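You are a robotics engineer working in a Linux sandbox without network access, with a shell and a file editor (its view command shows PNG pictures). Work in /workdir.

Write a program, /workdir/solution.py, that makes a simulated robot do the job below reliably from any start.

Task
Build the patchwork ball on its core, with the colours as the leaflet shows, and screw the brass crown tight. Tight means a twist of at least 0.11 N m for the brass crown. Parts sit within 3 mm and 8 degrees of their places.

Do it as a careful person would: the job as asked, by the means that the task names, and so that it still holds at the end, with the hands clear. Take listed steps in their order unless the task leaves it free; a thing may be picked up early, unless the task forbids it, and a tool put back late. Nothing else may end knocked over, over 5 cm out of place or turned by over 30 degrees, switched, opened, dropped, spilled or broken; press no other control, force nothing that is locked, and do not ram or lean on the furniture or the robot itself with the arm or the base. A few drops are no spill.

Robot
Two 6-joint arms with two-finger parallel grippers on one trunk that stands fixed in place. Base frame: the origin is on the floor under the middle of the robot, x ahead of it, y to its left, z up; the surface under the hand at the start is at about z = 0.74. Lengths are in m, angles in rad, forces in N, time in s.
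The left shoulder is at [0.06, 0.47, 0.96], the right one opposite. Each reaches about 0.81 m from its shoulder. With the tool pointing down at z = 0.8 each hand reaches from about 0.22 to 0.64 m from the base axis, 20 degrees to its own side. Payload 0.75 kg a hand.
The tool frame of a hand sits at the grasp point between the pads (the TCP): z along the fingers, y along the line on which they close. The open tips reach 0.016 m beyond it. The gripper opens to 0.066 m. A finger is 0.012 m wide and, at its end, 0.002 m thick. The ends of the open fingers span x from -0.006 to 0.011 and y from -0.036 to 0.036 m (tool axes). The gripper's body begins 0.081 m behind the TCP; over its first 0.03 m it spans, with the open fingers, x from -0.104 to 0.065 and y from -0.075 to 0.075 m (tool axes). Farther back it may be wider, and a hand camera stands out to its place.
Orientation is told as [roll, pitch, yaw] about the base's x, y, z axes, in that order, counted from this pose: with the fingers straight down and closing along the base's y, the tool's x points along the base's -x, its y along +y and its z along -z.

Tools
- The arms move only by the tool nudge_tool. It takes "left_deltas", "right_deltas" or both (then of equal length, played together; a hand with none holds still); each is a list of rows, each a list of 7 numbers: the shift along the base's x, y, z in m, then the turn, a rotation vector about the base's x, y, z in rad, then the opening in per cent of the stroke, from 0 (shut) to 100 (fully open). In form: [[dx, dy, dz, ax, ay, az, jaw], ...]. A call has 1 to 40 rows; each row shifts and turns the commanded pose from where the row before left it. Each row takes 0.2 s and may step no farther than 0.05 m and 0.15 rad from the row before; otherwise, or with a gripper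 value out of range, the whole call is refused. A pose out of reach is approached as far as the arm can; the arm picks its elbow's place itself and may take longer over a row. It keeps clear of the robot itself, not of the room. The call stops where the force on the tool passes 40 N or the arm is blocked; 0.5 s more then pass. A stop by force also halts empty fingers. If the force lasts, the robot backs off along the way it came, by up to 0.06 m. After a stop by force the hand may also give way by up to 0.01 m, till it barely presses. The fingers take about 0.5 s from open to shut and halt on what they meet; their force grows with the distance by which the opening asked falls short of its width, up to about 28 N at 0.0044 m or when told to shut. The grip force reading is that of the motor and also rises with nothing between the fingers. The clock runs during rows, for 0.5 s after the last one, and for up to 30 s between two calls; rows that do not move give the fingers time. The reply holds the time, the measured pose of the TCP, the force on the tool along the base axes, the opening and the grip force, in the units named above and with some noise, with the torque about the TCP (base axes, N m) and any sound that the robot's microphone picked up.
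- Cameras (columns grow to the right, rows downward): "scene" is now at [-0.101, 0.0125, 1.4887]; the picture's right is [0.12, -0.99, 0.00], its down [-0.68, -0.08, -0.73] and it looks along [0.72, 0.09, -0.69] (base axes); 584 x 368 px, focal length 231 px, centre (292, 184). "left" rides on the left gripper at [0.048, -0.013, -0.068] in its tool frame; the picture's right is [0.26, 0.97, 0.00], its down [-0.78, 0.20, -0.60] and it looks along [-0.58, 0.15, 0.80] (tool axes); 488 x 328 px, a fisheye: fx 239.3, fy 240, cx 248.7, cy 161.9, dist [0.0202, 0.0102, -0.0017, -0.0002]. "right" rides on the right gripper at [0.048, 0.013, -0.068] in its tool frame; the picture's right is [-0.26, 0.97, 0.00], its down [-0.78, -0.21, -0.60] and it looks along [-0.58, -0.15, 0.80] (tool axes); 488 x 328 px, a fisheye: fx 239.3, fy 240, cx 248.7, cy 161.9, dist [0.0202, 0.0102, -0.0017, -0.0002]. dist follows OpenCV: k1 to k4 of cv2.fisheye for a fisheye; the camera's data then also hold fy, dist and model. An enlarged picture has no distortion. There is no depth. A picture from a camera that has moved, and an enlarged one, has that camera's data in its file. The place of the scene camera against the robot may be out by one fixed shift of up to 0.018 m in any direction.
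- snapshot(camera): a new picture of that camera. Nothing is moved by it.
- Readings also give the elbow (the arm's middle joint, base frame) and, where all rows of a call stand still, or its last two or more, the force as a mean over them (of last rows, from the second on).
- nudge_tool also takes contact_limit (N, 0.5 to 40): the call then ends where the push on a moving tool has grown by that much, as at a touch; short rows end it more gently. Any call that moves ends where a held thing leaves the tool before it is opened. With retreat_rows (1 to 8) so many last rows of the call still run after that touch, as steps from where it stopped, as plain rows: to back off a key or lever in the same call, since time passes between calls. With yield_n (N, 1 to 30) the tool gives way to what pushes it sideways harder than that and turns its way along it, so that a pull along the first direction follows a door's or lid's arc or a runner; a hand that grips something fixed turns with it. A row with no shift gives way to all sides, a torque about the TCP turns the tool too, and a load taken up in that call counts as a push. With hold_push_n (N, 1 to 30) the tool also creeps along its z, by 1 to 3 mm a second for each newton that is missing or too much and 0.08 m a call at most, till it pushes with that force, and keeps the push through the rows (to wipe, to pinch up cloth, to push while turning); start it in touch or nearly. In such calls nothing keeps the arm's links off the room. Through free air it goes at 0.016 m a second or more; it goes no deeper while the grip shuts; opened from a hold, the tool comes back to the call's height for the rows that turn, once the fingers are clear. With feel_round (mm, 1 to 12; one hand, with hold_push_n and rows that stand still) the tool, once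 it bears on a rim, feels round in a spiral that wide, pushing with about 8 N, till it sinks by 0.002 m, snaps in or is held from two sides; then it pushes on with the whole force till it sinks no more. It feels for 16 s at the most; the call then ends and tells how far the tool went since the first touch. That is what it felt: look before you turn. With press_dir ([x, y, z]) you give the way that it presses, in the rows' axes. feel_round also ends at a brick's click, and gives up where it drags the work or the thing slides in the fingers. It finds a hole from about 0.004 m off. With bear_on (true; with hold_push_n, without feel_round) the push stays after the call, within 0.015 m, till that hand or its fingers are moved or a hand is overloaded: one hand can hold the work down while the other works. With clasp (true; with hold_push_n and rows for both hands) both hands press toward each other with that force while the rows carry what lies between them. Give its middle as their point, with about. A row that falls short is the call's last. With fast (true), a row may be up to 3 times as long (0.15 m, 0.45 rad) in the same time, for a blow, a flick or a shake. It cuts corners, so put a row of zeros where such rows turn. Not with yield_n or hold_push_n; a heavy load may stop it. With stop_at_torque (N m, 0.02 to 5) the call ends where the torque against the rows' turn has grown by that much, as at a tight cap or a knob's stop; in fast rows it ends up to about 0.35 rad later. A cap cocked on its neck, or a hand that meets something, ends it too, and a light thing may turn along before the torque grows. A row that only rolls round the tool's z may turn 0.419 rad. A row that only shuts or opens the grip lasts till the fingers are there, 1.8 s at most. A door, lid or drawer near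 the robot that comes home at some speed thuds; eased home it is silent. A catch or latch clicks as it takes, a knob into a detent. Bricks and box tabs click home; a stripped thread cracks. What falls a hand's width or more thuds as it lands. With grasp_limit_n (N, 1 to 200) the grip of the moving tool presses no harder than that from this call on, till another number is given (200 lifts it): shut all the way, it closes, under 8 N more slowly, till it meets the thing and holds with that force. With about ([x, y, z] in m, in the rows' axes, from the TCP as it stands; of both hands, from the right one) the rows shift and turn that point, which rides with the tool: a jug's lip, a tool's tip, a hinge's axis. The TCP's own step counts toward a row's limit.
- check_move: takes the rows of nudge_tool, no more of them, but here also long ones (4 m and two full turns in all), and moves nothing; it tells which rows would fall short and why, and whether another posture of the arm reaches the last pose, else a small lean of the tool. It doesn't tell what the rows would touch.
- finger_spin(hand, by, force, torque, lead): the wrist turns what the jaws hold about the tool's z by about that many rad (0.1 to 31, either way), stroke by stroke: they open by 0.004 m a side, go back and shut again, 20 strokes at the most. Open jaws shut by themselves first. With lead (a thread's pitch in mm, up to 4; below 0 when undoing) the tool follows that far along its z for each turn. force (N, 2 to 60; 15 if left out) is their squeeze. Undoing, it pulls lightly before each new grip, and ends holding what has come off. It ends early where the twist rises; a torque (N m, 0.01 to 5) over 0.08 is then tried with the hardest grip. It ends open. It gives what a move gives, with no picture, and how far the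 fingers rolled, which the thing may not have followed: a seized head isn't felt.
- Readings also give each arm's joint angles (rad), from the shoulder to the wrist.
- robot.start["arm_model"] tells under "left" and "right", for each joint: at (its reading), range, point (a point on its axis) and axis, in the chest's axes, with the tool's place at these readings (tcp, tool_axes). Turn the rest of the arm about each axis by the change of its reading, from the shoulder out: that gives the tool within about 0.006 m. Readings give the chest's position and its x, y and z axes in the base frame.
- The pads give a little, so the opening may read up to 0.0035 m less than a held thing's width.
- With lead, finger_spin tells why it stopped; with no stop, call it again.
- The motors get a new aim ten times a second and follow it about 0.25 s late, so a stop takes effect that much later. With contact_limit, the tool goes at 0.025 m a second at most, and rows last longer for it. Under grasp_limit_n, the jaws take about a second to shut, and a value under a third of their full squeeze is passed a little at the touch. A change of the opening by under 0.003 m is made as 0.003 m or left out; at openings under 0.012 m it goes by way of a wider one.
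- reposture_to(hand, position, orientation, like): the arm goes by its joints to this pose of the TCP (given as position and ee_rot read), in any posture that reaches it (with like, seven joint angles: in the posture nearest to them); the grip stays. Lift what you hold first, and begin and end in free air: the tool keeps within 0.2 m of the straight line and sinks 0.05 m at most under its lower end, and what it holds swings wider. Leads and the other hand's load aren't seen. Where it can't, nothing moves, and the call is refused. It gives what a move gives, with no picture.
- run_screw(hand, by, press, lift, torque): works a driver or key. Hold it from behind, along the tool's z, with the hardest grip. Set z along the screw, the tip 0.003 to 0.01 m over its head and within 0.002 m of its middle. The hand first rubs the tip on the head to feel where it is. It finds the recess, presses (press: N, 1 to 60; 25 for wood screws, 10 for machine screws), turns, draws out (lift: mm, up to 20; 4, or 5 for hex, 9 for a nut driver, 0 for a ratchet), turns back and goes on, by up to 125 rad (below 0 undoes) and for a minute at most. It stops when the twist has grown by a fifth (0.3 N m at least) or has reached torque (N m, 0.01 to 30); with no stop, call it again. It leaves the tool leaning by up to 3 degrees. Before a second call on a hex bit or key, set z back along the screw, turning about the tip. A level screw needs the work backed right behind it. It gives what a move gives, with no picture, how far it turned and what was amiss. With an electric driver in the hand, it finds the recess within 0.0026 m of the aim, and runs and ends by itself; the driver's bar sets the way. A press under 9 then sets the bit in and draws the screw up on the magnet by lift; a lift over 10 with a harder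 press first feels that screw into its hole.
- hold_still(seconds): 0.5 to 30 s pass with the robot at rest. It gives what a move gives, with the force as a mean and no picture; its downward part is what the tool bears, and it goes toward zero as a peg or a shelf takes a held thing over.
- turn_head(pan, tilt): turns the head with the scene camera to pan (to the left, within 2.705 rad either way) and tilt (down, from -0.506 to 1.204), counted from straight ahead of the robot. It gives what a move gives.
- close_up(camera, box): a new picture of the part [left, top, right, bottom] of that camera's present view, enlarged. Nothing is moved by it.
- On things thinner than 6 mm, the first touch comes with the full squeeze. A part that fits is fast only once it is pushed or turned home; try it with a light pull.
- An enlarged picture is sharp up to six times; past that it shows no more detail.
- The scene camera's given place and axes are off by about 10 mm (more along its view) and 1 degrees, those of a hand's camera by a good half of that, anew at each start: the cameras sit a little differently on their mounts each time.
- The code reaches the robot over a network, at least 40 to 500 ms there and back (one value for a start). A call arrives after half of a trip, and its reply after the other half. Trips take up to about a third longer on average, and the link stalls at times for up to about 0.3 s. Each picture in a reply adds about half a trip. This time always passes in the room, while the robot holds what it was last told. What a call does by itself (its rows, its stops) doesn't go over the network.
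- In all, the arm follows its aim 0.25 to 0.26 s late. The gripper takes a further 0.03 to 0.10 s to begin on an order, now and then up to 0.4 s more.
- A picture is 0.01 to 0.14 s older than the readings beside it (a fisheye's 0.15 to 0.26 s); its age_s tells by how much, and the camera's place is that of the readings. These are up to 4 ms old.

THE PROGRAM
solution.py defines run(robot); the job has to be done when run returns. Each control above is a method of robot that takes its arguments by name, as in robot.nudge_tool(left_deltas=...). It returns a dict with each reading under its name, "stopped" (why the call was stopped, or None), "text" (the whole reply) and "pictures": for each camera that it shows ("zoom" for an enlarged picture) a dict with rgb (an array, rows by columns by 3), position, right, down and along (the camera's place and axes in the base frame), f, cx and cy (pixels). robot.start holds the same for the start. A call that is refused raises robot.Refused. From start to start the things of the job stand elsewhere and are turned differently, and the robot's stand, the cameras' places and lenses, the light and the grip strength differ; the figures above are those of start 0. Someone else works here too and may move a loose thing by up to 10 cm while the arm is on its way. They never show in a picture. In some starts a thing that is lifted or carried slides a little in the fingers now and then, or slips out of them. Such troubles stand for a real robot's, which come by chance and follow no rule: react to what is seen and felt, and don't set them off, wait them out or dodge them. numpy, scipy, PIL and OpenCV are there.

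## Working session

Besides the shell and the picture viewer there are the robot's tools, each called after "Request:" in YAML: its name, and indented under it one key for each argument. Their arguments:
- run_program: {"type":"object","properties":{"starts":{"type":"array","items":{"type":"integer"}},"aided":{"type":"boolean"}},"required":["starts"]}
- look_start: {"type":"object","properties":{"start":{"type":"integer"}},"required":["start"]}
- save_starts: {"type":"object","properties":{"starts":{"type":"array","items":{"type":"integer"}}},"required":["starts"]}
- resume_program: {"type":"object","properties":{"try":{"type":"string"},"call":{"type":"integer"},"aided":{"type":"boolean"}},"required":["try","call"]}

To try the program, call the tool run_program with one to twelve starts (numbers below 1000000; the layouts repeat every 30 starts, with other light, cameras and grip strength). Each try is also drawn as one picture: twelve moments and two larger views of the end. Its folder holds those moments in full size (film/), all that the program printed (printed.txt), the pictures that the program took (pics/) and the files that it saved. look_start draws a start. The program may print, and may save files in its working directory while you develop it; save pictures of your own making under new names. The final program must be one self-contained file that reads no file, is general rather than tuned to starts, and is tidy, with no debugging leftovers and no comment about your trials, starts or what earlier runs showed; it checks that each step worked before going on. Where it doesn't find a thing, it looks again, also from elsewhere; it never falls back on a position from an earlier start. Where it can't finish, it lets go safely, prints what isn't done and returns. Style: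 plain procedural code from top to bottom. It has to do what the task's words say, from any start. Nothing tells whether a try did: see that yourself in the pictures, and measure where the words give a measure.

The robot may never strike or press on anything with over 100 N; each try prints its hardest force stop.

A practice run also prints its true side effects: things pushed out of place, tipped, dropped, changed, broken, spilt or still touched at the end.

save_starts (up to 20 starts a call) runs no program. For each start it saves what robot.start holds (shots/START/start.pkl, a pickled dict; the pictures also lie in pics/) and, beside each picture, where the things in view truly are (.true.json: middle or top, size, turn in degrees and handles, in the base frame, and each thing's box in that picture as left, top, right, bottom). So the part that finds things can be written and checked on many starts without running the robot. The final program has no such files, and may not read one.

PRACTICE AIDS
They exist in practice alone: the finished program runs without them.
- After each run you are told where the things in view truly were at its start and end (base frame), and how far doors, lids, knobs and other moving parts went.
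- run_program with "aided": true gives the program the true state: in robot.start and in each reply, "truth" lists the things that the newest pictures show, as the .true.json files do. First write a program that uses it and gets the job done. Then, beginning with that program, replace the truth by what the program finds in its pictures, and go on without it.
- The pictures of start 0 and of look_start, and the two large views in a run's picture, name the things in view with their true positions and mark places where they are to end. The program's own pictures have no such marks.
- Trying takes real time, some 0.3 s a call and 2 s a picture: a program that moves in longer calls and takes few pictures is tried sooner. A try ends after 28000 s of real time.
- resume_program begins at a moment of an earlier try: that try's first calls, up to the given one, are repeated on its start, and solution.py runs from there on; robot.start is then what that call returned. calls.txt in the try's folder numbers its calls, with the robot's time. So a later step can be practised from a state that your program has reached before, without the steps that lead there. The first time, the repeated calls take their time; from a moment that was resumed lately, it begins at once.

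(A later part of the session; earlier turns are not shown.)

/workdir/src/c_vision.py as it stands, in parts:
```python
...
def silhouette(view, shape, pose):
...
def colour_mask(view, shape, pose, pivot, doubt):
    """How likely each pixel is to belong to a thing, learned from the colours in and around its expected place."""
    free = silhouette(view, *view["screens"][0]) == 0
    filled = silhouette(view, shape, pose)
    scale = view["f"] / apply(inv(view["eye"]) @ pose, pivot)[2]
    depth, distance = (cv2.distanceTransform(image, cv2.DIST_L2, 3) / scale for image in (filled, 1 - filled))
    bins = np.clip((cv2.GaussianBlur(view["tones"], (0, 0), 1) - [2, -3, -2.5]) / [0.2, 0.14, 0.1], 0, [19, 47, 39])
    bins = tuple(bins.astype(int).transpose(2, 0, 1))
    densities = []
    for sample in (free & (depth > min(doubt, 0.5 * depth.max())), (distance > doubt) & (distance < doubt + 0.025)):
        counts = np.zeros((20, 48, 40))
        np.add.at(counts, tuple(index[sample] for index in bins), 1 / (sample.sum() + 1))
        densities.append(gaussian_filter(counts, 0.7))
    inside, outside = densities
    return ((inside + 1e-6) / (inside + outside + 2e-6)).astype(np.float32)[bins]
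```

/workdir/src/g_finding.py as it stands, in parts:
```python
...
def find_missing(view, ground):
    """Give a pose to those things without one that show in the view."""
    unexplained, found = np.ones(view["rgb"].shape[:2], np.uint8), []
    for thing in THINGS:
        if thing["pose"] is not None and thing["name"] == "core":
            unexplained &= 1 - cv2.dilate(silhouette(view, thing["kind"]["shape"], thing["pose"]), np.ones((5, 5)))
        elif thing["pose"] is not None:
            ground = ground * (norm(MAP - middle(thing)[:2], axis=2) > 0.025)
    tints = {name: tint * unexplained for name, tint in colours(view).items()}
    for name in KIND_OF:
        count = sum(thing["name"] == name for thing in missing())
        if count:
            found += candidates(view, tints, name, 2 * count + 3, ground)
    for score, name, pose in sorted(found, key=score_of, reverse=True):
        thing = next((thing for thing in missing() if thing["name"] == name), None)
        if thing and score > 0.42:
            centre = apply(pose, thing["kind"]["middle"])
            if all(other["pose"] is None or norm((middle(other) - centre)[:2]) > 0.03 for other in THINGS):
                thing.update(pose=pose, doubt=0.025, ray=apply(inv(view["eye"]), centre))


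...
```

```bash
cd /workdir; cat src/i_looking.py src/j_handling.py src/k_job.py
```

```text
# ---------------------------------------------------------------- moving about and looking

def park(robot, hand):
    goal = shift(0.3, 0.55 * SIDE[hand], 1.08) @ DOWN
    if norm(difference(goal, tool(hand))[:3]) > 0.06:
        follow(robot, hand, route(hand, goal))


def travel(robot, hand, goal):
    park(robot, "left" if hand == "right" else "right")
    return follow(robot, hand, route(hand, goal), rest=1)


def glide(robot, hand, goal, stride=0.02, **options):
    path = [q for q in straight(hand, tool(hand), goal) if q is not None]
    return follow(robot, hand, path, stride, rest=1, **options)


def scene_view(robot):
    """The whole table, pieced together from enlarged pictures of the scene camera."""
    for hand in SIDE:
        park(robot, hand)
    READINGS.update(robot.turn_head(pan=0, tilt=0.9))
    rows, columns = SCENE["picture"]["rgb"].shape[:2]
    width = int(min(0.6 * SCENE["picture"]["f"], columns / 3))
    height = round(width * rows / columns)
    tiles = [[robot.close_up(camera="scene", box=[left, top, left + width, top + height])["pictures"]["zoom"]
              for left in range(columns // 2 - 3 * width // 2, columns // 2 + width, width)]
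             for top in (rows // 2 - height, rows // 2)]
    picture = dict(tiles[0][0], rgb=np.vstack([np.hstack([tile["rgb"] for tile in row]) for row in tiles]))
    SCENE.setdefault("stated", stated_camera(picture))
    return as_view(picture, SCENE.setdefault("eye", SCENE["stated"]))


def survey(robot):
    view = scene_view(robot)
    SCENE["table"] = table_top(view, colours(view))
    find_missing(view, cv2.erode(SCENE["table"], np.ones((9, 9))))


def along_ray(eye_pose, ray, height):
    direction = eye_pose[:3, :3] @ ray
    return eye_pose[:3, 3] + direction * (height - eye_pose[2, 3]) / direction[2]


def measured(thing, pose):
    """Take over a hand camera's measurement, and correct the scene camera's place with it."""
    def misfits(step):
        eye_pose = displaced(SCENE["stated"], step)
        misses = [(along_ray(eye_pose, ray, point[2]) - point)[:2] / 0.003 for ray, point in SCENE["marks"]]
        return np.concatenate([miss / (1 + miss @ miss / 9) ** 0.4 for miss in misses] + [step / 0.015])

    thing.update(pose=pose, doubt=0.004)
    if "ray" in thing:
        SCENE["marks"].append((thing.pop("ray"), middle(thing)))
        SCENE["eye"] = displaced(SCENE["stated"], least_squares(misfits, np.zeros(6), x_scale=0.01).x)
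        for other in THINGS:
            if "ray" in other:
                other["pose"] = frame(along_ray(SCENE["eye"], other["ray"], middle(other)[2]) - middle(other)) @ other["pose"]


def lose(thing):
    thing["pose"] = None
    thing.pop("ray", None)
    thing.pop("grip", None)


def view_of(robot, hand, kind, pose, reach):
    """An enlarged view of a thing, which knows what stands in its way, and the mask of the thing's colours."""
    centre = apply(pose, kind["middle"])
    view = close_view(robot, hand, centre, kind["radius"] + reach + 0.004)
    view["screens"] += [(thing["kind"]["shape"], thing["pose"]) for thing in THINGS
                        if thing["pose"] is not None and thing["pose"] is not pose and norm(middle(thing) - centre) < 0.15]
    load = ARM[hand].get("load")
    if load and load["kind"] is not kind:
        view["screens"].append((load["kind"]["shape"], held_pose(hand)))
    return view, None if kind is core()["kind"] else colour_mask(view, kind["shape"], pose, kind["middle"], 0.5 * reach)


def look_at(robot, hand, thing):
    """Measure a thing that stands on something; tell whether it is still about there."""
    kind, guess, reach = thing["kind"], thing["pose"], thing["doubt"] + 0.006
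    view, mask = view_of(robot, hand, kind, guess, reach)
    poses = [displaced(guess, [0, 0, 0, 0, 0, angle * DEG], kind["middle"]) for angle in (0, -9, 9)]
    score, pose = best_fit(view, kind, poses, reach, STANDING, mask)
    if score < 0.58 and thing is not core():
        score, pose = max((score, pose), any_way_up(view, kind, middle(thing), mask), key=score_of)
    if score < 0.42:
        lose(thing)
        return False
    measured(thing, pose)
    return True


def held_pose(hand):
    return tool(hand) @ inv(ARM[hand]["load"]["grip"]["pose"])


def look_in_hand(robot, hand):
    """Measure how the load sits in the fingers; tell whether it was made out."""
    thing = ARM[hand]["load"]
    kind, guess = thing["kind"], held_pose(hand)
    view, mask = view_of(robot, hand, kind, guess, 0.008)
    spread = [0.004] * 3 + [0.1] * 3
    score, pose = best_fit(view, kind, [guess], 0.005, spread, mask, 2)
    if score < 0.58:
        swings = [tool(hand) @ shift(z=0.01 + slip) @ about_y(angle * DEG) @ shift(z=-0.01) @ inv(thing["grip"]["pose"])
                  for angle in range(-50, 51, 10) for slip in (0, 0.005)]
        score, pose = max((score, pose), best_fit(view, kind, swings, 0.012, spread, mask), key=score_of)
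    if score > 0.4:
        thing["grip"] = dict(thing["grip"], pose=inv(pose) @ tool(hand))
    return score > 0.4


def facing(hand, point, spin, roll, distance):
    """A tool pose that faces a point from as nearly above as the arm allows."""
    bearing = np.arctan2(*(point - shoulder(hand))[1::-1])
    for extra in np.arange(0, 0.3, 0.03):
        for tilt in np.arange(15, 56, 5) * DEG:
            T = (frame(point) @ about_z(bearing) @ about_x(roll * DEG) @ about_y(-tilt) @ about_z(spin * DEG) @ DOWN
                 @ shift(z=-distance - extra))
            if strain(hand, T) < 0.3 and clearance(T, hand_points(FULL_OPENING), obstacles()) > 0.015:
                return T
    return None


def sight_core(robot, hand, reach):
    """Measure the bare core freely, and learn the arm's errors from it."""
    guess = core()["pose"]
    view = close_view(robot, hand, apply(guess, 0.07 * UP), 0.085 + reach / 2)
    poses = [shift(z=reach * height) @ guess @ about_z(angle * DEG) for height in (0, -0.3, 0.3) for angle in (0, -8, 8)]
    score, pose = best_fit(view, core()["kind"], poses, reach, [0.02] * 3 + [0.1] * 3, None)
    if score > 0.5:
        SIGHTINGS.append((hand, motor_angles(hand), inv(eye(hand)) @ pose, len(SITES) - 1))
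        calibrate()
        core()["pose"] = site_pose(SITES[-1])
    return score > 0.5


def new_site():
    SITES.append(np.r_[core()["pose"][:2, 3], heading(core()["pose"])])


def study_core(robot, hand, views):
    """Look at the core from several sides; tell whether it was seen from most of them."""
    seen = 0
    for spin, roll in views:
        first = not any(sighting[0] == hand for sighting in SIGHTINGS)
        goal = facing(hand, apply(core()["pose"], CORE_PIVOT), spin, roll, 0.13 if first else 0.1)
        if goal is not None:
            travel(robot, hand, goal)
            seen += sight_core(robot, hand, 0.06 if first else 0.03)
    return seen > len(views) / 2


# ---------------------------------------------------------------- handling things

def take_hold(robot, hand, thing, grip):
    """Look at a thing from close by, go in and shut the fingers on it."""
    planned = thing["pose"] @ grip["pose"]
    ARM[hand]["jaw"] = 100 * min(1, (grip["width"] + SPARE_OPENING) / FULL_OPENING)
    travel(robot, hand, planned @ shift(z=-STANDOFF))
    if not look_at(robot, hand, thing):
        return False
    goal = thing["pose"] @ grip["pose"]
    miss = difference(goal, planned)
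    if norm(miss[:3]) > 0.015 or norm(miss[3:]) > 12 * DEG or reach_cost(hand, goal, grip["width"], obstacles(thing)) == np.inf:
        return False
    glide(robot, hand, goal @ shift(z=-0.04))
    glide(robot, hand, shift(z=0.002) @ goal, 0.012)
    settle(robot, hand, goal, 1.2 * MM, 3)
    set_jaws(robot, hand, 0)
    if abs(opening(hand) - grip["width"]) > 0.012:
        let_go(robot, hand, FULL_OPENING, tool(hand) @ shift(z=-STANDOFF))
        thing["doubt"] = 0.025
        return False
    return True


def let_go(robot, hand, width, retreat):
    set_jaws(robot, hand, width)
    ARM[hand].pop("load", {}).pop("grip", None)
    glide(robot, hand, retreat)


def holding(hand):
    """Tell whether the load is still in the fingers; if it isn't, it counts as lost."""
    thing = ARM[hand].get("load")
    if thing and opening(hand) < 0.4 * thing["grip"]["width"]:
        lose(ARM[hand].pop("load"))
    return "load" in ARM[hand]


def pick_up(robot, thing, hand, grip):
    if not take_hold(robot, hand, thing, grip):
        return False
    thing.update(grip=dict(grip, pose=inv(thing["pose"]) @ tool(hand)), pose=None)
    ARM[hand]["load"] = thing
    glide(robot, hand, shift(z=0.04) @ tool(hand), 0.01)
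    if holding(hand):
        look_in_hand(robot, hand)
    return holding(hand)


def set_down(robot, hand, stances):
    """Put the load on a free spot of the table, in the first of the stances that its grip allows."""
    thing = ARM[hand]["load"]
    spots, solids = free_spots(hand, thing), obstacles()
    _, pose = way_to_table(hand, thing["grip"], spots, stances, solids)
    if pose is None:
        goal = shift(*spots[0]) @ DOWN
        lowest = apply(goal @ inv(thing["grip"]["pose"]), corners_of(thing["kind"]["bulk"]))[:, 2].min()
        pose = shift(z=TABLE + 0.002 - min(lowest, -0.016)) @ goal @ inv(thing["grip"]["pose"])
    goal = pose @ thing["grip"]["pose"]
    travel(robot, hand, shift(z=0.03) @ goal)
    if holding(hand):
        glide(robot, hand, goal, 0.008)
        settle(robot, hand, goal, 1.5 * MM, 1)
    if holding(hand):
        pose = held_pose(hand)
        let_go(robot, hand, opening(hand) + SPARE_OPENING, tool(hand) @ shift(z=-STANDOFF))
        thing.update(pose=pose, doubt=0.02)
        look_at(robot, hand, thing)


def stances_for(name, flat_side_up):
    """How a thing may be let go on the table so that it ends as it is needed; a segment rolls onto its dome."""
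    if KIND_OF[name] != "segment":
        return [ON_TABLE]
    angles = (124, 150, 180, 100, 80) if flat_side_up else (0, 15, 30, 42)
    return [lying(SEGMENT, SEGMENT_MIDDLE, (np.sin(angle * DEG), 0, -np.cos(angle * DEG))) for angle in angles]


def move_aside(robot, things, flat_side_up=False):
    """Bring one of the things to a handy spot; tell whether there was a way to try."""
    for thing in things:
        stances = stances_for(thing["name"], flat_side_up)
        plan = plan_moving([thing], stances)
        if plan:
            if pick_up(robot, *plan):
                set_down(robot, plan[1], stances)
            return True
    return False


def pull_core(robot, hand, grip, end):
    """Slide the heavy core over the table, easing some of its weight."""
    if not take_hold(robot, hand, core(), grip):
        return
    held = inv(tool(hand)) @ core()["pose"]
    goal = shift(*end - core()["pose"][:2, 3]) @ tool(hand)
    step = difference(goal, tool(hand))[:3]
    aim = frame(0.012 * step / norm(step) + 0.008 * UP) @ goal
    glide(robot, hand, shift(z=0.008) @ tool(hand))
    glide(robot, hand, shift(z=-0.008) @ aim, 0.008)
    lag = difference(aim, tool(hand))[:3]
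    glide(robot, hand, frame(-0.8 * lag) @ tool(hand), 0.008)
    pose = tool(hand) @ held
    core().update(pose=site_pose([*pose[:2, 3], heading(pose)]), doubt=0.015)
    let_go(robot, hand, FULL_OPENING, tool(hand) @ shift(z=-STANDOFF))
    look_at(robot, hand, core())


def bring_core_near(robot):
    """Clear a way and slide the core to where both hands can work on it."""
    for _ in range(30):
        find_all(robot, [core()])
        way = SCENE["core's way"] = plan_core_way()
        loose = [(min(norm(way - middle(thing)[:2], axis=1).min(), norm(way[-1] - middle(thing)[:2]) - 0.02)
                  - thing["kind"]["radius"], thing) for thing in THINGS[1:] if thing["pose"] is not None and not fixed(thing)]
        loose = sorted(loose, key=score_of)
        if move_aside(robot, [thing for room, thing in loose if room < 0.072]):
            continue
        if norm(way[-1] - way[0]) < 0.012:
            break
        plan = plan_slide(way)
        if plan:
            pull_core(robot, *plan)
        elif not move_aside(robot, [thing for room, thing in loose if room < 0.13]):
            break
    SCENE["core's way"] = []


def fixed(thing):
    """Tell whether a thing still sits on its peg or rest."""
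    return apply(thing["pose"], corners_of(thing["kind"]["bulk"]))[:, 2].min() > TABLE + 0.007


def find_all(robot, things):
    if any(thing["pose"] is None for thing in things):
        survey(robot)
    lost = [thing["name"] for thing in things if thing["pose"] is None]
    if lost:
        raise RuntimeError(f"the {lost[0]} part can't be found")


def over_seat(hand, seat, height):
    grip = ARM[hand]["load"]["grip"]
    return shift(z=height) @ core()["pose"] @ seat_pose(seat, grip) @ grip["pose"]


def seat_miss(pose, seat):
    """How a pose lies against a seat, in the core's axes: the shift of its hole and its turn."""
    there = inv(core()["pose"]) @ pose
    spin = 0 if seat["hole"][0] else heading(there) - heading(seat["pose"])
    return difference(there, seat["pose"] @ about_z(spin), seat["hole"])


def check_core(robot, hand, near):
    """Measure the core from beside a pose, where the load hides the least of it."""
    points, solids = hand_points(FULL_OPENING), obstacles()
    options = []
    for x, y in [(x, y) for x in (-0.08, -0.04, 0, 0.04, 0.08) for y in (-0.06, 0, 0.06)]:
        T = near @ shift(x, y)
        T = shift(z=max(0, near[2, 3] - T[2, 3])) @ T
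        if strain(hand, T) < np.inf and clearance(T, points, solids) > 0.005:
            view = {"eye": T @ ARM[hand]["mount"], "f": 240, "centre": np.array([200, 190]), "rgb": np.zeros((380, 400)),
                    "screens": [(finger_shapes(opening(hand)), T),
                                (ARM[hand]["load"]["kind"]["shape"], T @ inv(ARM[hand]["load"]["grip"]["pose"]))]}
            options.append((len(outline(view, core()["kind"]["shape"], core()["pose"])["at"]) * (1 - np.hypot(x, y)), T))
    travel(robot, hand, max(options, key=score_of, default=(0, near))[1])
    if not holding(hand):
        return False
    kind, pose = core()["kind"], core()["pose"]
    view, _ = view_of(robot, hand, kind, pose, 0.01)
    score, pose = best_fit(view, kind, [pose], 0.008, [0.005, 0.005, 0.001, 0.002, 0.002, 0.01], None, 2)
    if score > 0.42:
        core()["pose"] = site_pose([*pose[:2, 3], heading(pose)])
    return score > 0.42


def thread_on(robot, hand, seats):
    """Lower the load onto a seat's dowel, as far as the fingers fit; gives the seat and the height left, or None."""
    for _ in range(4):
        _, seat, drop = way_to_seat(hand, ARM[hand]["load"]["grip"], seats, obstacles())
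        if seat is None or not check_core(robot, hand, over_seat(hand, seat, seat["entry"] + 0.025)):
            return None
        travel(robot, hand, over_seat(hand, seat, seat["entry"] + 0.008))
        if not holding(hand) or not look_in_hand(robot, hand):
            return None
        _, seat, drop = way_to_seat(hand, ARM[hand]["load"]["grip"], [seat], obstacles())
        if seat is None:
            continue
        glide(robot, hand, over_seat(hand, seat, seat["entry"]), 0.006)
        settle(robot, hand, over_seat(hand, seat, seat["entry"]), seat["aim"], 6)
        for height in sorted({max(drop, seat["entry"] - 0.016), drop}, reverse=True):
            glide(robot, hand, over_seat(hand, seat, height), 0.006 if height > drop else 0.01)
            if not holding(hand) or not look_in_hand(robot, hand):
                return None
            miss = seat_miss(held_pose(hand), seat) - [0, 0, height, 0, 0, 0]
            if norm(miss[:2]) > 0.003 or miss[2] > 0.005 or norm(miss[3:5]) > 6 * DEG:
                break
        else:
            return seat, drop
        glide(robot, hand, shift(z=seat["entry"] + 0.015 - height) @ tool(hand), 0.01)
        if not holding(hand):
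            return None
    return None


# ---------------------------------------------------------------- the job

def segment_seats(slots, lower):
    pose = shift(z=0.0775) @ about_x(np.pi) if lower else shift(z=0.0865)
    return [{"pose": about_z(slot * 60 * DEG) @ pose, "hole": (0.01965, 0, 0.021), "entry": 0.096 if lower else 0.045,
             "drops": np.arange(20 if lower else 26, -1, -2) * MM, "lean": 55 * DEG, "aim": 1.2 * MM} for slot in slots]


def ring_seats():
    return [{"pose": shift(z=0.0775) @ about_z(angle * DEG), "hole": (0, 0, 0), "entry": 0.054, "drops": [0.04],
             "lean": 7 * DEG, "aim": 1.2 * MM} for angle in range(30, 360, 60)]


def crown_seats():
    return [{"pose": shift(z=0.1285) @ about_z(angle * DEG), "hole": (0, 0, 0), "entry": 0.015, "drops": [0.004],
             "lean": 4 * DEG, "aim": 0.8 * MM} for angle in range(0, 360, 45)]


def bring_to_seat(robot, name, seats, flat_side_up=False):
    """Fetch a part and thread it on; gives the hand that holds it, the seat and the height left above that."""
    for _ in range(14):
        things = [thing for thing in THINGS if thing["name"] == name]
        find_all(robot, things)
        if KIND_OF[name] == "segment":
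            things.sort(key=lambda thing: thing["pose"][2, 2], reverse=not flat_side_up)
            things = things[:len(seats)]
        plan = plan_fitting(things, seats)
        if plan is None:
            things.sort(key=lambda thing: min(norm(middle(thing) - shoulder(hand)) for hand in SIDE))
            if not move_aside(robot, things, flat_side_up):
                raise RuntimeError(f"the {name} part is out of reach")
        elif pick_up(robot, *plan):
            hand = plan[1]
            threaded = thread_on(robot, hand, seats)
            if threaded:
                return hand, *threaded
            if holding(hand):
                set_down(robot, hand, stances_for(name, flat_side_up))
    raise RuntimeError(f"the {name} part wouldn't go on")


def add_to_ball(thing, pose):
    THINGS[:] = [other for other in THINGS if other is not thing]
    kind, place = core()["kind"], inv(core()["pose"]) @ pose
    core()["kind"] = dict(kind, shape=kind["shape"] + moved(thing["kind"]["shape"], place),
                          bulk=kind["bulk"] + moved(thing["kind"]["bulk"], place))


def inspect_seat(robot, hand, kind, seat, drop):
    """The pose of a part that has been let go over its seat, or None if it isn't there."""
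    seated = core()["pose"] @ seat["pose"]
    view, mask = view_of(robot, hand, kind, seated, 0.012)
    poses = [displaced(seated, [0, 0, height, 0, 0, angle * DEG], seat["hole"])
             for height in np.arange(0, drop + 0.004, 0.005) for angle in (0, -7, 7)]
    fits = [fit(view, kind["shape"], pose, pose, [0.001, 0.001, 0.004, 0.03, 0.03, 0.1], seat["hole"], mask) for pose in poses]
    score, pose = max(fits, key=score_of)
    return pose if score > 0.4 else None


def fit_part(robot, name, seats, flat_side_up=False):
    """Put one part on one of the seats; gives that seat."""
    for _ in range(4):
        hand, seat, drop = bring_to_seat(robot, name, seats, flat_side_up)
        thing = ARM[hand]["load"]
        let_go(robot, hand, opening(hand) + RELEASE_OPENING, shift(z=0.065 - drop) @ tool(hand))
        pose = inspect_seat(robot, hand, thing["kind"], seat, drop)
        if pose is not None:
            add_to_ball(thing, pose)
            return seat
    raise RuntimeError(f"the {name} part wouldn't stay on")


def screw_crown(robot):
    hand, seat, drop = bring_to_seat(robot, "crown", crown_seats())
    for _ in range(4):
        reply = robot.finger_spin(hand=hand, by=31, force=15, torque=0.15, lead=1)
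        READINGS.update(reply)
        print(reply["text"][-600:])


def note_fixtures():
    """The peg board, the ring's rest, the robot's own plate, and the leaflet behind the farthest thing."""
    known = [thing for thing in THINGS if thing["pose"] is not None]
    pegs = [apply(thing["pose"], (0.01965, 0, 0))[:2] for thing in known if thing["pose"][2, 2] < -0.9]
    if pegs:
        centre, sides, angle = cv2.minAreaRect(np.float32(pegs))
        x, y = np.array(sides) / 2 / MM + 41
        FIXTURES.extend(moved([block((-x, x), (-y, y), (0, 13))], shift(*centre, TABLE) @ about_z(angle * DEG)))
    for peg in pegs:
        FIXTURES.extend(moved([block((-5, 5), (-5, 5), (0, 35))], shift(*peg, TABLE)))
    for thing in known:
        if thing["name"] == "ring":
            FIXTURES.extend(moved([solid(lathe([(59, 0), (59, 22)], 16))], shift(*middle(thing)[:2], TABLE)))
    farthest = max(middle(thing)[0] + thing["kind"]["radius"] for thing in known)
    FIXTURES.extend(moved([block((0, 50), (-700, 700), (0, 260))], shift(farthest + 0.012, 0, TABLE)))
    FIXTURES.extend(moved([block((-200, 165), (-700, 700), (0, 95))], shift(z=TABLE)))


def prepare(robot):
    """Find everything, learn the arms' errors on the core, and slide it to where both hands reach it."""
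    for name in ["core", "ring", "crown"] + 4 * ["red", "blue", "cream"]:
        THINGS.append({"name": name, "kind": KINDS[KIND_OF[name]], "pose": None})
    SCENE["picture"] = robot.start["pictures"]["scene"]
    for hand in SIDE:
        learn_mount(robot, hand)
    find_all(robot, [core()])
    new_site()
    for hand in SIDE:
        if not study_core(robot, hand, [(0, 0), (70, 15), (130, -15), (-60, -15), (-120, 15)]):
            raise RuntimeError("the core can't be made out")
    measured(core(), core()["pose"])
    for hand in ("right", "left"):
        holders = [thing for thing in THINGS[1:] if thing["pose"] is not None and fixed(thing)]
        thing = min(holders, key=lambda thing: SIDE[hand] * -middle(thing)[1])
        travel(robot, hand, facing(hand, middle(thing), 0, 0, 0.09))
        look_at(robot, hand, thing)
    note_fixtures()
    bring_core_near(robot)
    new_site()
    for hand in ("right", "left"):
        study_core(robot, hand, [(0, 0), (110, -10), (-110, 10)])


def build_layer(robot, colours, lower):
    for slot, name in enumerate(colours):
        seats = segment_seats((slot, slot + 3), lower)
        while seats:
            taken = fit_part(robot, name, seats, lower)
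            seats = [seat for seat in seats if seat is not taken]


def run(robot):
    READINGS.update(robot.start)
    prepare(robot)
    build_layer(robot, ("red", "blue", "cream"), True)
    fit_part(robot, "ring", ring_seats())
    build_layer(robot, ("blue", "cream", "red"), False)
    screw_crown(robot)
```

```bash
cd /workdir; cat exp/hooks.py build.py s5.py s6.py show.py mock.py truth.py; ls runs exp
```

```text
# ======== development hooks
import pickle,os,time,traceback
np.set_printoptions(precision=1,suppress=True,linewidth=200)
G=globals(); H={'calls':0,'views':0,'truth':[],'depth':0,'last':None,'stage':0}
class Proxy:
    def __init__(s,r): s.r=r; s.start=r.start; s.Refused=r.Refused
    def __getattr__(s,n):
        def call(**k):
            rep=getattr(s.r,n)(**k); H['calls']+=1
            if 'truth' in rep: watch(rep['truth'])
            odd=[(a,b) for a,b in rep.items() if b and (a=='stopped' or 'sound' in a or 'heard' in a or 'reach' in a or 'short' in a)]
            if odd: P('!!',n,str(odd)[:260])
            return rep
        return call
def P(*a): print('%4d %4.0f'%(H['calls'],READINGS.get('time',0)),' '*H['depth'],*a,flush=True)
def watch(tr):
    old=H['truth']; H['truth']=tr
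    if len(old)==len(tr):
        for a,b in zip(old,tr):
            d=norm(np.subtract(a['centre'],b['centre']))
            near=min(norm(tool(h)[:3,3]-b['centre']) for h in SIDE)
            if a['name']==b['name'] and d>.0035 and near>.075: P('~~ moved',a['name'],a['centre'],b['centre'],b['yaw'],b['tilt'],'hand %.2f'%near)
def nearest_truth(p,word=''):
    c=[t for t in H['truth'] if word in t['name'] and 'rest' not in t['name']]
    return min(c,key=lambda t:norm(np.array(t['centre'])-p)) if c else None
def wrapf(name,before=None,after=None,nest=False):
    f=G[name]
    def g(*a,**k):
        if before: before(*a,**k)
        H['depth']+=nest
        try: r=f(*a,**k)
        finally: H['depth']-=nest
        if after: after(r,*a,**k)
        return r
    G[name]=g
def keepview(tag,view,shape,T,guess,score):
    os.makedirs('log',exist_ok=True); i=H['views']; H['views']+=1
    slim=lambda sh:[{k:(v.astype(np.float32) if isinstance(v,np.ndarray) else v) for k,v in p.items()} for p in sh]
    nm=lambda sh:next((n for n in('SEGMENT','RING','CROWN','CORE') if sh is G[n]),None) or (('BALL',list(H.get('ball',[]))) if len(sh)>10 else slim(sh))
    v={a:b for a,b in view.items() if a in('rgb','f','eye','centre')}; v['screens']=[(nm(s),p) for s,p in view['screens']]
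    pickle.dump((tag,v,dict(shape=nm(shape),T=T,guess=guess,score=score)),open('log/%d.pkl'%i,'wb')); return i
def after_best(r,view,kind,poses,*a,**k):
    if H.get('quiet'): return
    d=difference(r[1],poses[0] if len(poses)<10 else poses[len(poses)//2],kind['middle'])
    tag=traceback.extract_stack()[-3].name
    if tag=='look_in_hand': R=tool(H['hand'])[:3,:3]; d=np.r_[d[:3]@R,d[3:]@R]
    P('#%d'%keepview(tag,view,kind['shape'],r[1],poses[0],r[0]),tag,'n%d'%len(poses),'%.2f'%r[0],d[:3]*1e3,d[3:]/DEG)
wrapf('best_fit',after=after_best)
wrapf('close_view',before=lambda r,h,*a:H.update(hand=h),after=lambda v,*a:H.update(view=v))
def before_find(view,ground): H['quiet']=1; H['miss']=missing(); pickle.dump(({a:b for a,b in view.items() if a in('rgb','f','eye','centre')},H['truth']),open('survey%d.pkl'%H['calls'],'wb'))
def after_find(r,*a):
    H['quiet']=0; P('found',[(t['name'],(middle(t)[:2]*1e3).astype(int).tolist()) if t['pose'] is not None else (t['name'],'MISSING') for t in H['miss']] if len(H['miss'])<5 else 'missing %s'%[t['name'] for t in missing()])
wrapf('find_missing',before_find,after_find)
wrapf('learn_mount',after=lambda r,*a:P('mount %.2f'%r))
wrapf('study_core',after=lambda r,robot,h,*a:P('calib',h,r,ARM[h]['offset']/DEG,SITES[-1]*[1e3,1e3,1/DEG],(nearest_truth(np.zeros(3),'core') or {}).get('centre')))
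def gripinfo(thing,h,g):
    T=thing['pose']@g['pose']; return '%s %s at %s lean %.0f cost %.1f q %s'%(thing['name'],h,middle(thing)*1e3,lean(T)/DEG,g['cost'],inverse(h,T))
wrapf('take_hold',lambda r,h,t,g:P('TAKE',gripinfo(t,h,g)),lambda ok,r,h,t,g:P('grip',ok,'w %.1f/%.1f'%(opening(h)*1e3,g['width']*1e3)),True)
wrapf('settle',lambda r,h,goal,*a:H.update(c0=H['calls'],m0=difference(goal,tool(h))),lambda ok,r,h,goal,*a:P('settle',H['m0'][:3]*1e3,H['calls']-H['c0'],difference(goal,tool(h))[:3]*1e3,'%.1f'%(norm(difference(goal,tool(h))[3:])/DEG)))
wrapf('set_down',lambda *a:P('SET DOWN'),None,True)
wrapf('pull_core',lambda r,h,g,end:P('PULL to',end*1e3),lambda *a:P('pulled',None if core()['pose'] is None else core()['pose'][:2,3]*1e3),True)
wrapf('thread_on',lambda *a:P('THREAD'),lambda r,*a:P('threaded',r and (round(heading(r[0]['pose'])/DEG),r[1])),True)
wrapf('seat_miss',after=lambda r,*a:P('seat miss',r[:3]*1e3,r[3:]/DEG,'F',READINGS[H['hand']+'_wrist_force'],'w %.1f'%(opening(H['hand'])*1e3)))
def true_seat(p):
    c=nearest_truth(p,'core'); t=nearest_truth(p)
    if not c: return ''
    d=(np.array(t['centre'])-c['centre'])*1e3
    return '| TRUE %s r %.0f az %.0f z %.0f yaw %.0f tilt %s'%(t['name'][:5],np.hypot(*d[:2]),(np.arctan2(d[1],d[0])/DEG-c['yaw']+30)%60-30,d[2]+70,(t['yaw']-c['yaw']+30)%60-30,t['tilt'])
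def after_inspect(T,robot,h,kind,seat,*a):
    s=core()['pose']@seat['pose']; i=keepview('inspect',H['view'],kind['shape'],s if T is None else T,s,0)
    P('#%d INSPECT'%i,None if T is None else 'ok',true_seat(apply(s,kind['middle'])))
wrapf('inspect_seat',after=after_inspect)
wrapf('add_to_ball',lambda t,T:H.setdefault('ball',[]).append((KIND_OF[t['name']].upper(),inv(core()['pose'])@T)))
def checkpoint():
    strip=lambda t:{k:v for k,v in t.items() if k!='kind'}
    pickle.dump((ARM,SIGHTINGS,SITES,[strip(t) for t in THINGS],FIXTURES,{k:v for k,v in SCENE.items()},H.get('ball',[]),H['stage'],H['calls'],H.get('taken',[])),open('state%d.pkl'%H['stage'],'wb')); P('CHECKPOINT',H['stage'])
def restore(path):
    a,SIGHTINGS[:],SITES[:],th,FIXTURES[:],sc,ball,H['skip'],H['calls'],H['taken']=pickle.load(open(path,'rb'))
    for h in SIDE: ARM[h].update(a[h])
    SCENE.update(sc); THINGS[:]=[dict(t,kind=KINDS[KIND_OF[t['name']]]) for t in th]
    for n,T in ball: add_to_ball({'name':{'SEGMENT':'red'}.get(n,n.lower()),'kind':KINDS[n.lower()]},core()['pose']@T)
def staged(name):
    f=G[name]
    def g(*a,**k):
        H['stage']+=1; taken=H.setdefault('taken',[])
        if H['stage']<=H.get('skip',0):
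            return next(s for s in a[2] if np.allclose(s['pose'],taken[H['stage']-1])) if name=='fit_part' else None
        if H['stage']>G.get('STOP',99): raise SystemExit
        P('=====',name,a[1] if len(a)>1 else ''); r=f(*a,**k); taken.append(r['pose'] if isinstance(r,dict) else None); checkpoint(); return r
    G[name]=g
staged('prepare'); staged('fit_part')
real_run=run
def run(robot):
    READINGS.update(robot.start)
    if G.get('RESUME'): restore(RESUME)
    try: G.get('experiment',real_run)(Proxy(robot))
    except SystemExit: pass
    except Exception: traceback.print_exc(file=__import__('sys').stdout)
    P('END')
import sys,glob
parts=sorted(glob.glob('/workdir/src/[a-y]_*.py'))
src=''.join(open(p).read() for p in parts)
open('/workdir/lib.py','w').write(src)
if len(sys.argv)>1: open('/workdir/solution.py','w').write(src+''.join(open(a).read() for a in sys.argv[1:]))
from s1 import *; from s6 import loadsurvey; import time,sys,glob,lib
def check(v,tr,tag):
    THINGS[:]=[{"name": name, "kind": KINDS[KIND_OF[name]], "pose": None} for name in ["core", "ring", "crown"] + 4 * ["red", "blue", "cream"]]
    log=[]; f=lib.candidates
    def c(*a):
        r=f(*a); log.extend(r); return r
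    lib.candidates=c; t0=time.time(); find_missing(v,cv2.erode(table_top(v,colours(v)),np.ones((9,9)))); lib.candidates=f
    good=[];bad=[]
    for sc,name,T in log:
        k=KINDS[KIND_OF[name]]; m=apply(T,k['middle']); t=min((t for t in tr if name in t['name'] and 'rest' not in t['name']),key=lambda t:norm(np.array(t['centre'][:2])-m[:2]))
        if norm(m[:2]-t['centre'][:2])<.05:
            ok=KIND_OF[name]!='segment' or (abs(wrap(heading(T)-t['yaw']*DEG))<.15 and abs(T[2,2]-np.cos(t['tilt']*DEG))<.1)
            good.append((round(float(sc),2),name+('' if ok else ' WRONG')))
        else: bad.append((round(float(sc),2),name))
    print(tag,'%.0fs'%(time.time()-t0),'missing',[t['name'] for t in missing()],sorted(good)[:3],[g for g in good if 'WRONG' in g[1]],'false',sorted(bad)[-2:],flush=True)
if len(sys.argv)<2:
    for s in (9,15,25,29,7,19): check(*load(s),s)
for p in sys.argv[1:] or ['runs/018_start29/survey11.pkl']: check(*loadsurvey(p),p[5:])
from dbg import *; import pickle,sys,glob,lib
def loadsurvey(p):
    v,tr=pickle.load(open(p,'rb')); return as_view(dict(rgb=v['rgb'],f=v['f'],cx=v['centre'][0]+.5,cy=v['centre'][1]+.5),v['eye']),tr
if __name__=='__main__':
  v,tr=loadsurvey(sys.argv[1]); c=colours(v); top=table_top(v,c); im=v['rgb'].copy()
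  for name in KIND_OF:
    r=candidates(v,c,name,11 if KIND_OF[name]=='segment' else 3,cv2.erode(top,np.ones((9,9)))); print(name,['%.2f'%x[0]+str((apply(x[2],KINDS[KIND_OF[name]]['middle'])*1e3).astype(int)) for x in r if x[0]>.3])
    for sc,_,T in r:
        if sc>.3: draw(v,KINDS[KIND_OF[name]]['shape'],T,im,(0,255,0) if sc>.42 else (255,0,255))
  sheet([im],'pics/a.png',1,.8)
from dbg import *; import pickle,sys,glob,lib
def shp(s):
    if isinstance(s,str): return getattr(lib,s)
    if isinstance(s,tuple): return CORE+[p for n,T in s[1] for p in moved(getattr(lib,n),T)]
    return s
def load(run,i):
    t,v,k=pickle.load(open(glob.glob(f'runs/{run}*')[0]+f'/log/{i}.pkl','rb'))
    w=as_view(dict(rgb=v['rgb'],f=v['f'],cx=v['centre'][0]+.5,cy=v['centre'][1]+.5),v['eye'],[(shp(s),p) for s,p in v['screens']]); k['shape']=shp(k['shape']); return t,w,k
if __name__=='__main__':
    ims=[]
    for i in eval(sys.argv[2]):
        t,v,k=load(sys.argv[1],i); im=draw(v,k['shape'],k['T']) if len(sys.argv)<6 else v['rgb'].copy(); cv2.putText(im,f'{i} {t} {k["score"]:.2f}',(4,20),0,.7,(255,255,0),2); ims.append(im)
    sheet(ims,'pics/a.png',int(sys.argv[3]),float(sys.argv[4]))
# kinematic dry run of the planner on the true layouts
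import sys,time,lib; from lib import *; from truth import things
np.set_printoptions(precision=2,suppress=True,linewidth=170)
def pose_of(t):
    k=t['name'].split()[-1]; c=np.array(t['centre'])
    if k=='segment':
        T=frame(c)@about_z(t['yaw']*DEG); return t['name'].split()[0],(T@about_x(np.pi) if t['tilt']>90 else T)@shift(-.0333,0,-.021)
    if k=='ring': return k,frame([*c[:2],.764])
    if k=='crown': return k,frame([*c[:2],.74])
    if k=='stand': return 'core',frame([*c[:2],.74])@about_z(t['yaw']*DEG)
LOG=[]
def pick_up(robot,thing,hand,grip):
    T=thing['pose']@grip['pose']; LOG.append('%s%s%d%s'%(thing['name'][:3],hand[0].upper(),lean(T)/DEG,'*'*(grip['cost']>1)))
    thing.update(grip=grip,pose=None); ARM[hand]['load']=thing; return True
def set_down(robot,hand,stances):
    thing=ARM[hand].pop('load'); _,pose=way_to_table(hand,thing['grip'],free_spots(hand,thing),stances,obstacles()); del thing['grip']
    if stances[0][2,2]<0: pose=shift(*apply(pose,SEGMENT_MIDDLE)[:2])@about_z(np.arctan2(pose[1,1],pose[0,1])-np.pi/2-(np.arctan2(DOME[1,1],DOME[0,1])-np.pi/2))@DOME
    elif thing['kind'] is KINDS['segment']: pose=shift(*apply(pose,SEGMENT_MIDDLE)[:2])@about_z(np.arctan2(pose[1,1],pose[0,1])-np.pi/2)@FLAT
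    else: pose=shift(z=-.001)@pose
    thing['pose']=pose; LOG[-1]='('+LOG[-1]+')'
def pull_core(robot,hand,grip,end):
    LOG.append('pull%s%d>%d,%d'%(hand[0].upper(),lean(core()['pose']@grip['pose'])/DEG,*end*100)); core()['pose']=shift(*end-core()['pose'][:2,3])@core()['pose']
def thread_on(robot,hand,seats):
    c,seat,drop=way_to_seat(hand,ARM[hand]['load']['grip'],seats,obstacles()); LOG[-1]+='/%d'%round(drop*1e3); return seat,drop
def fit_part(robot,name,seats,up=False):
    hand,seat,drop=lib.bring_to_seat(robot,name,seats,up); thing=ARM[hand].pop('load'); add_to_ball(thing,core()['pose']@seat['pose']); return seat
for f in (pick_up,set_down,pull_core,thread_on,fit_part): setattr(lib,f.__name__,f)
def setup(s):
    THINGS.clear(); FIXTURES.clear(); LOG.clear(); SCENE["core's way"]=[]
    for t in things(s):
        p=pose_of(t)
        if p: THINGS.append(dict(name=p[0],kind=KINDS[KIND_OF[p[0]]],pose=p[1],doubt=.01))
    THINGS.sort(key=lambda t:t['name']!='core'); ys=[t['pose'][1,3] for t in THINGS]
    SCENE['table']=((MAP[...,1]>min(min(ys)-.1,-.5))&(MAP[...,1]<max(ys)+.1)&(MAP[...,0]>.17)).astype(np.uint8); note_fixtures()
if __name__=='__main__':
  for s in eval(sys.argv[1]):
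    setup(s); t0=time.time()
    try:
        bring_core_near(None); LOG.append('|'); build_layer(None,("red","blue","cream"),True); fit_part(None,'ring',ring_seats()); build_layer(None,("blue","cream","red"),False); fit_part(None,'crown',crown_seats())
    except RuntimeError as e: LOG.append('FAIL '+str(e))
    print(s,'%.0fs'%(time.time()-t0),*LOG,flush=True)
import json,numpy as np
def things(s):
    names={}
    for c in ['scene','left','right']:
        for th in json.load(open(f'/workdir/shots/{s}/pics/000_{c}.true.json'))['things']:
            names[(th['name'],tuple(th['centre']))]=th
    return list(names.values())
exp:
common.py
e1.py
e2.py
e3.py
e4.py
e5.py
hooks.py

runs:
003_start0
004_start10
005_start10
006_start10
007_start10
008_start10
009_start10
009_start29
010_start10
011_start10
012_start10
013_start10
014_start10
015_start10
016_start10
017_start15
017_start19
017_start25
017_start29
017_start7
017_start9
018_start29
```

```bash
cd /workdir; python3 - <<'E'
import re
p='src/c_vision.py'; s=open(p).read()
s=s.replace('''    free = silhouette(view, *view["screens"][0]) == 0
''','''    free = sum(silhouette(view, *screen) for screen in view["screens"][:1]) == 0
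''')
open(p,'w').write(s)
E
python3 build.py; time OMP_NUM_THREADS=1 python3 s5.py; cat dbg.py s1.py | head -60
```

```text
9 15s missing [] [(0.56, 'cream'), (0.58, 'cream'), (0.62, 'blue')] [] false [(0.32, 'red'), (0.36, 'crown')]
15 14s missing [] [(0.49, 'cream'), (0.56, 'cream'), (0.56, 'cream')] [] false [(0.35, 'core'), (0.36, 'cream')]
25 14s missing [] [(0.63, 'crown'), (0.64, 'red'), (0.65, 'blue')] [] false [(0.38, 'cream'), (0.39, 'cream')]
29 11s missing [] [(0.56, 'cream'), (0.61, 'cream'), (0.62, 'blue')] [] false [(0.34, 'cream'), (0.4, 'cream')]
7 17s missing [] [(0.59, 'red'), (0.6, 'cream'), (0.6, 'crown')] [] false [(0.35, 'cream'), (0.35, 'cream')]
19 18s missing [] [(0.58, 'blue'), (0.62, 'cream'), (0.63, 'crown')] [] false [(0.37, 'red'), (0.38, 'red')]
018_start29/survey11.pkl 20s missing [] [(0.55, 'cream'), (0.59, 'cream'), (0.59, 'red')] [] false [(0.28, 'cream'), (0.3, 'red')]
from lib import *
def draw(view,shape,T,img=None,col=(0,255,0),k=1):
    if img is None: img=cv2.resize(np.ascontiguousarray(view['rgb']),None,fx=k,fy=k,interpolation=cv2.INTER_CUBIC)
    for u in outline(view,shape,T)['at']: cv2.circle(img,tuple(np.round(((u+.5)*k-.5)*16).astype(int).tolist()),10,col,-1,cv2.LINE_AA,4)
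    return img
def sheet(ims,out,cols,scale=1):
    h=max(i.shape[0] for i in ims); w=max(i.shape[1] for i in ims); rows=-(-len(ims)//cols)
    W=np.zeros((rows*h,cols*w,3),np.uint8)
    for k,i in enumerate(ims): W[k//cols*h:k//cols*h+i.shape[0],k%cols*w:k%cols*w+i.shape[1]]=i
    cv2.imwrite(out,cv2.resize(W,None,fx=scale,fy=scale,interpolation=cv2.INTER_AREA)[...,::-1])
np.set_printoptions(precision=2,suppress=True,linewidth=170)
from dbg import *; import pickle
def load(s):
    tiles,leaf,tr=pickle.load(open(f'runs/017_start{s}/survey.pkl','rb'))
    p=dict(tiles[0][0]); p['rgb']=np.vstack([np.hstack([p['rgb'] for p in r]) for r in tiles]); return as_view(p,stated_camera(p)),tr
if __name__=='__main__':
  import matplotlib; 
real	1m49.466s
user	1m48.264s
sys	0m0.171s
```

```bash
cd /workdir; sed -i 's/if thing and score > 0.42:/if thing and score > 0.44:/' src/g_finding.py; python3 build.py exp/hooks.py
```

```text
(no output)
```

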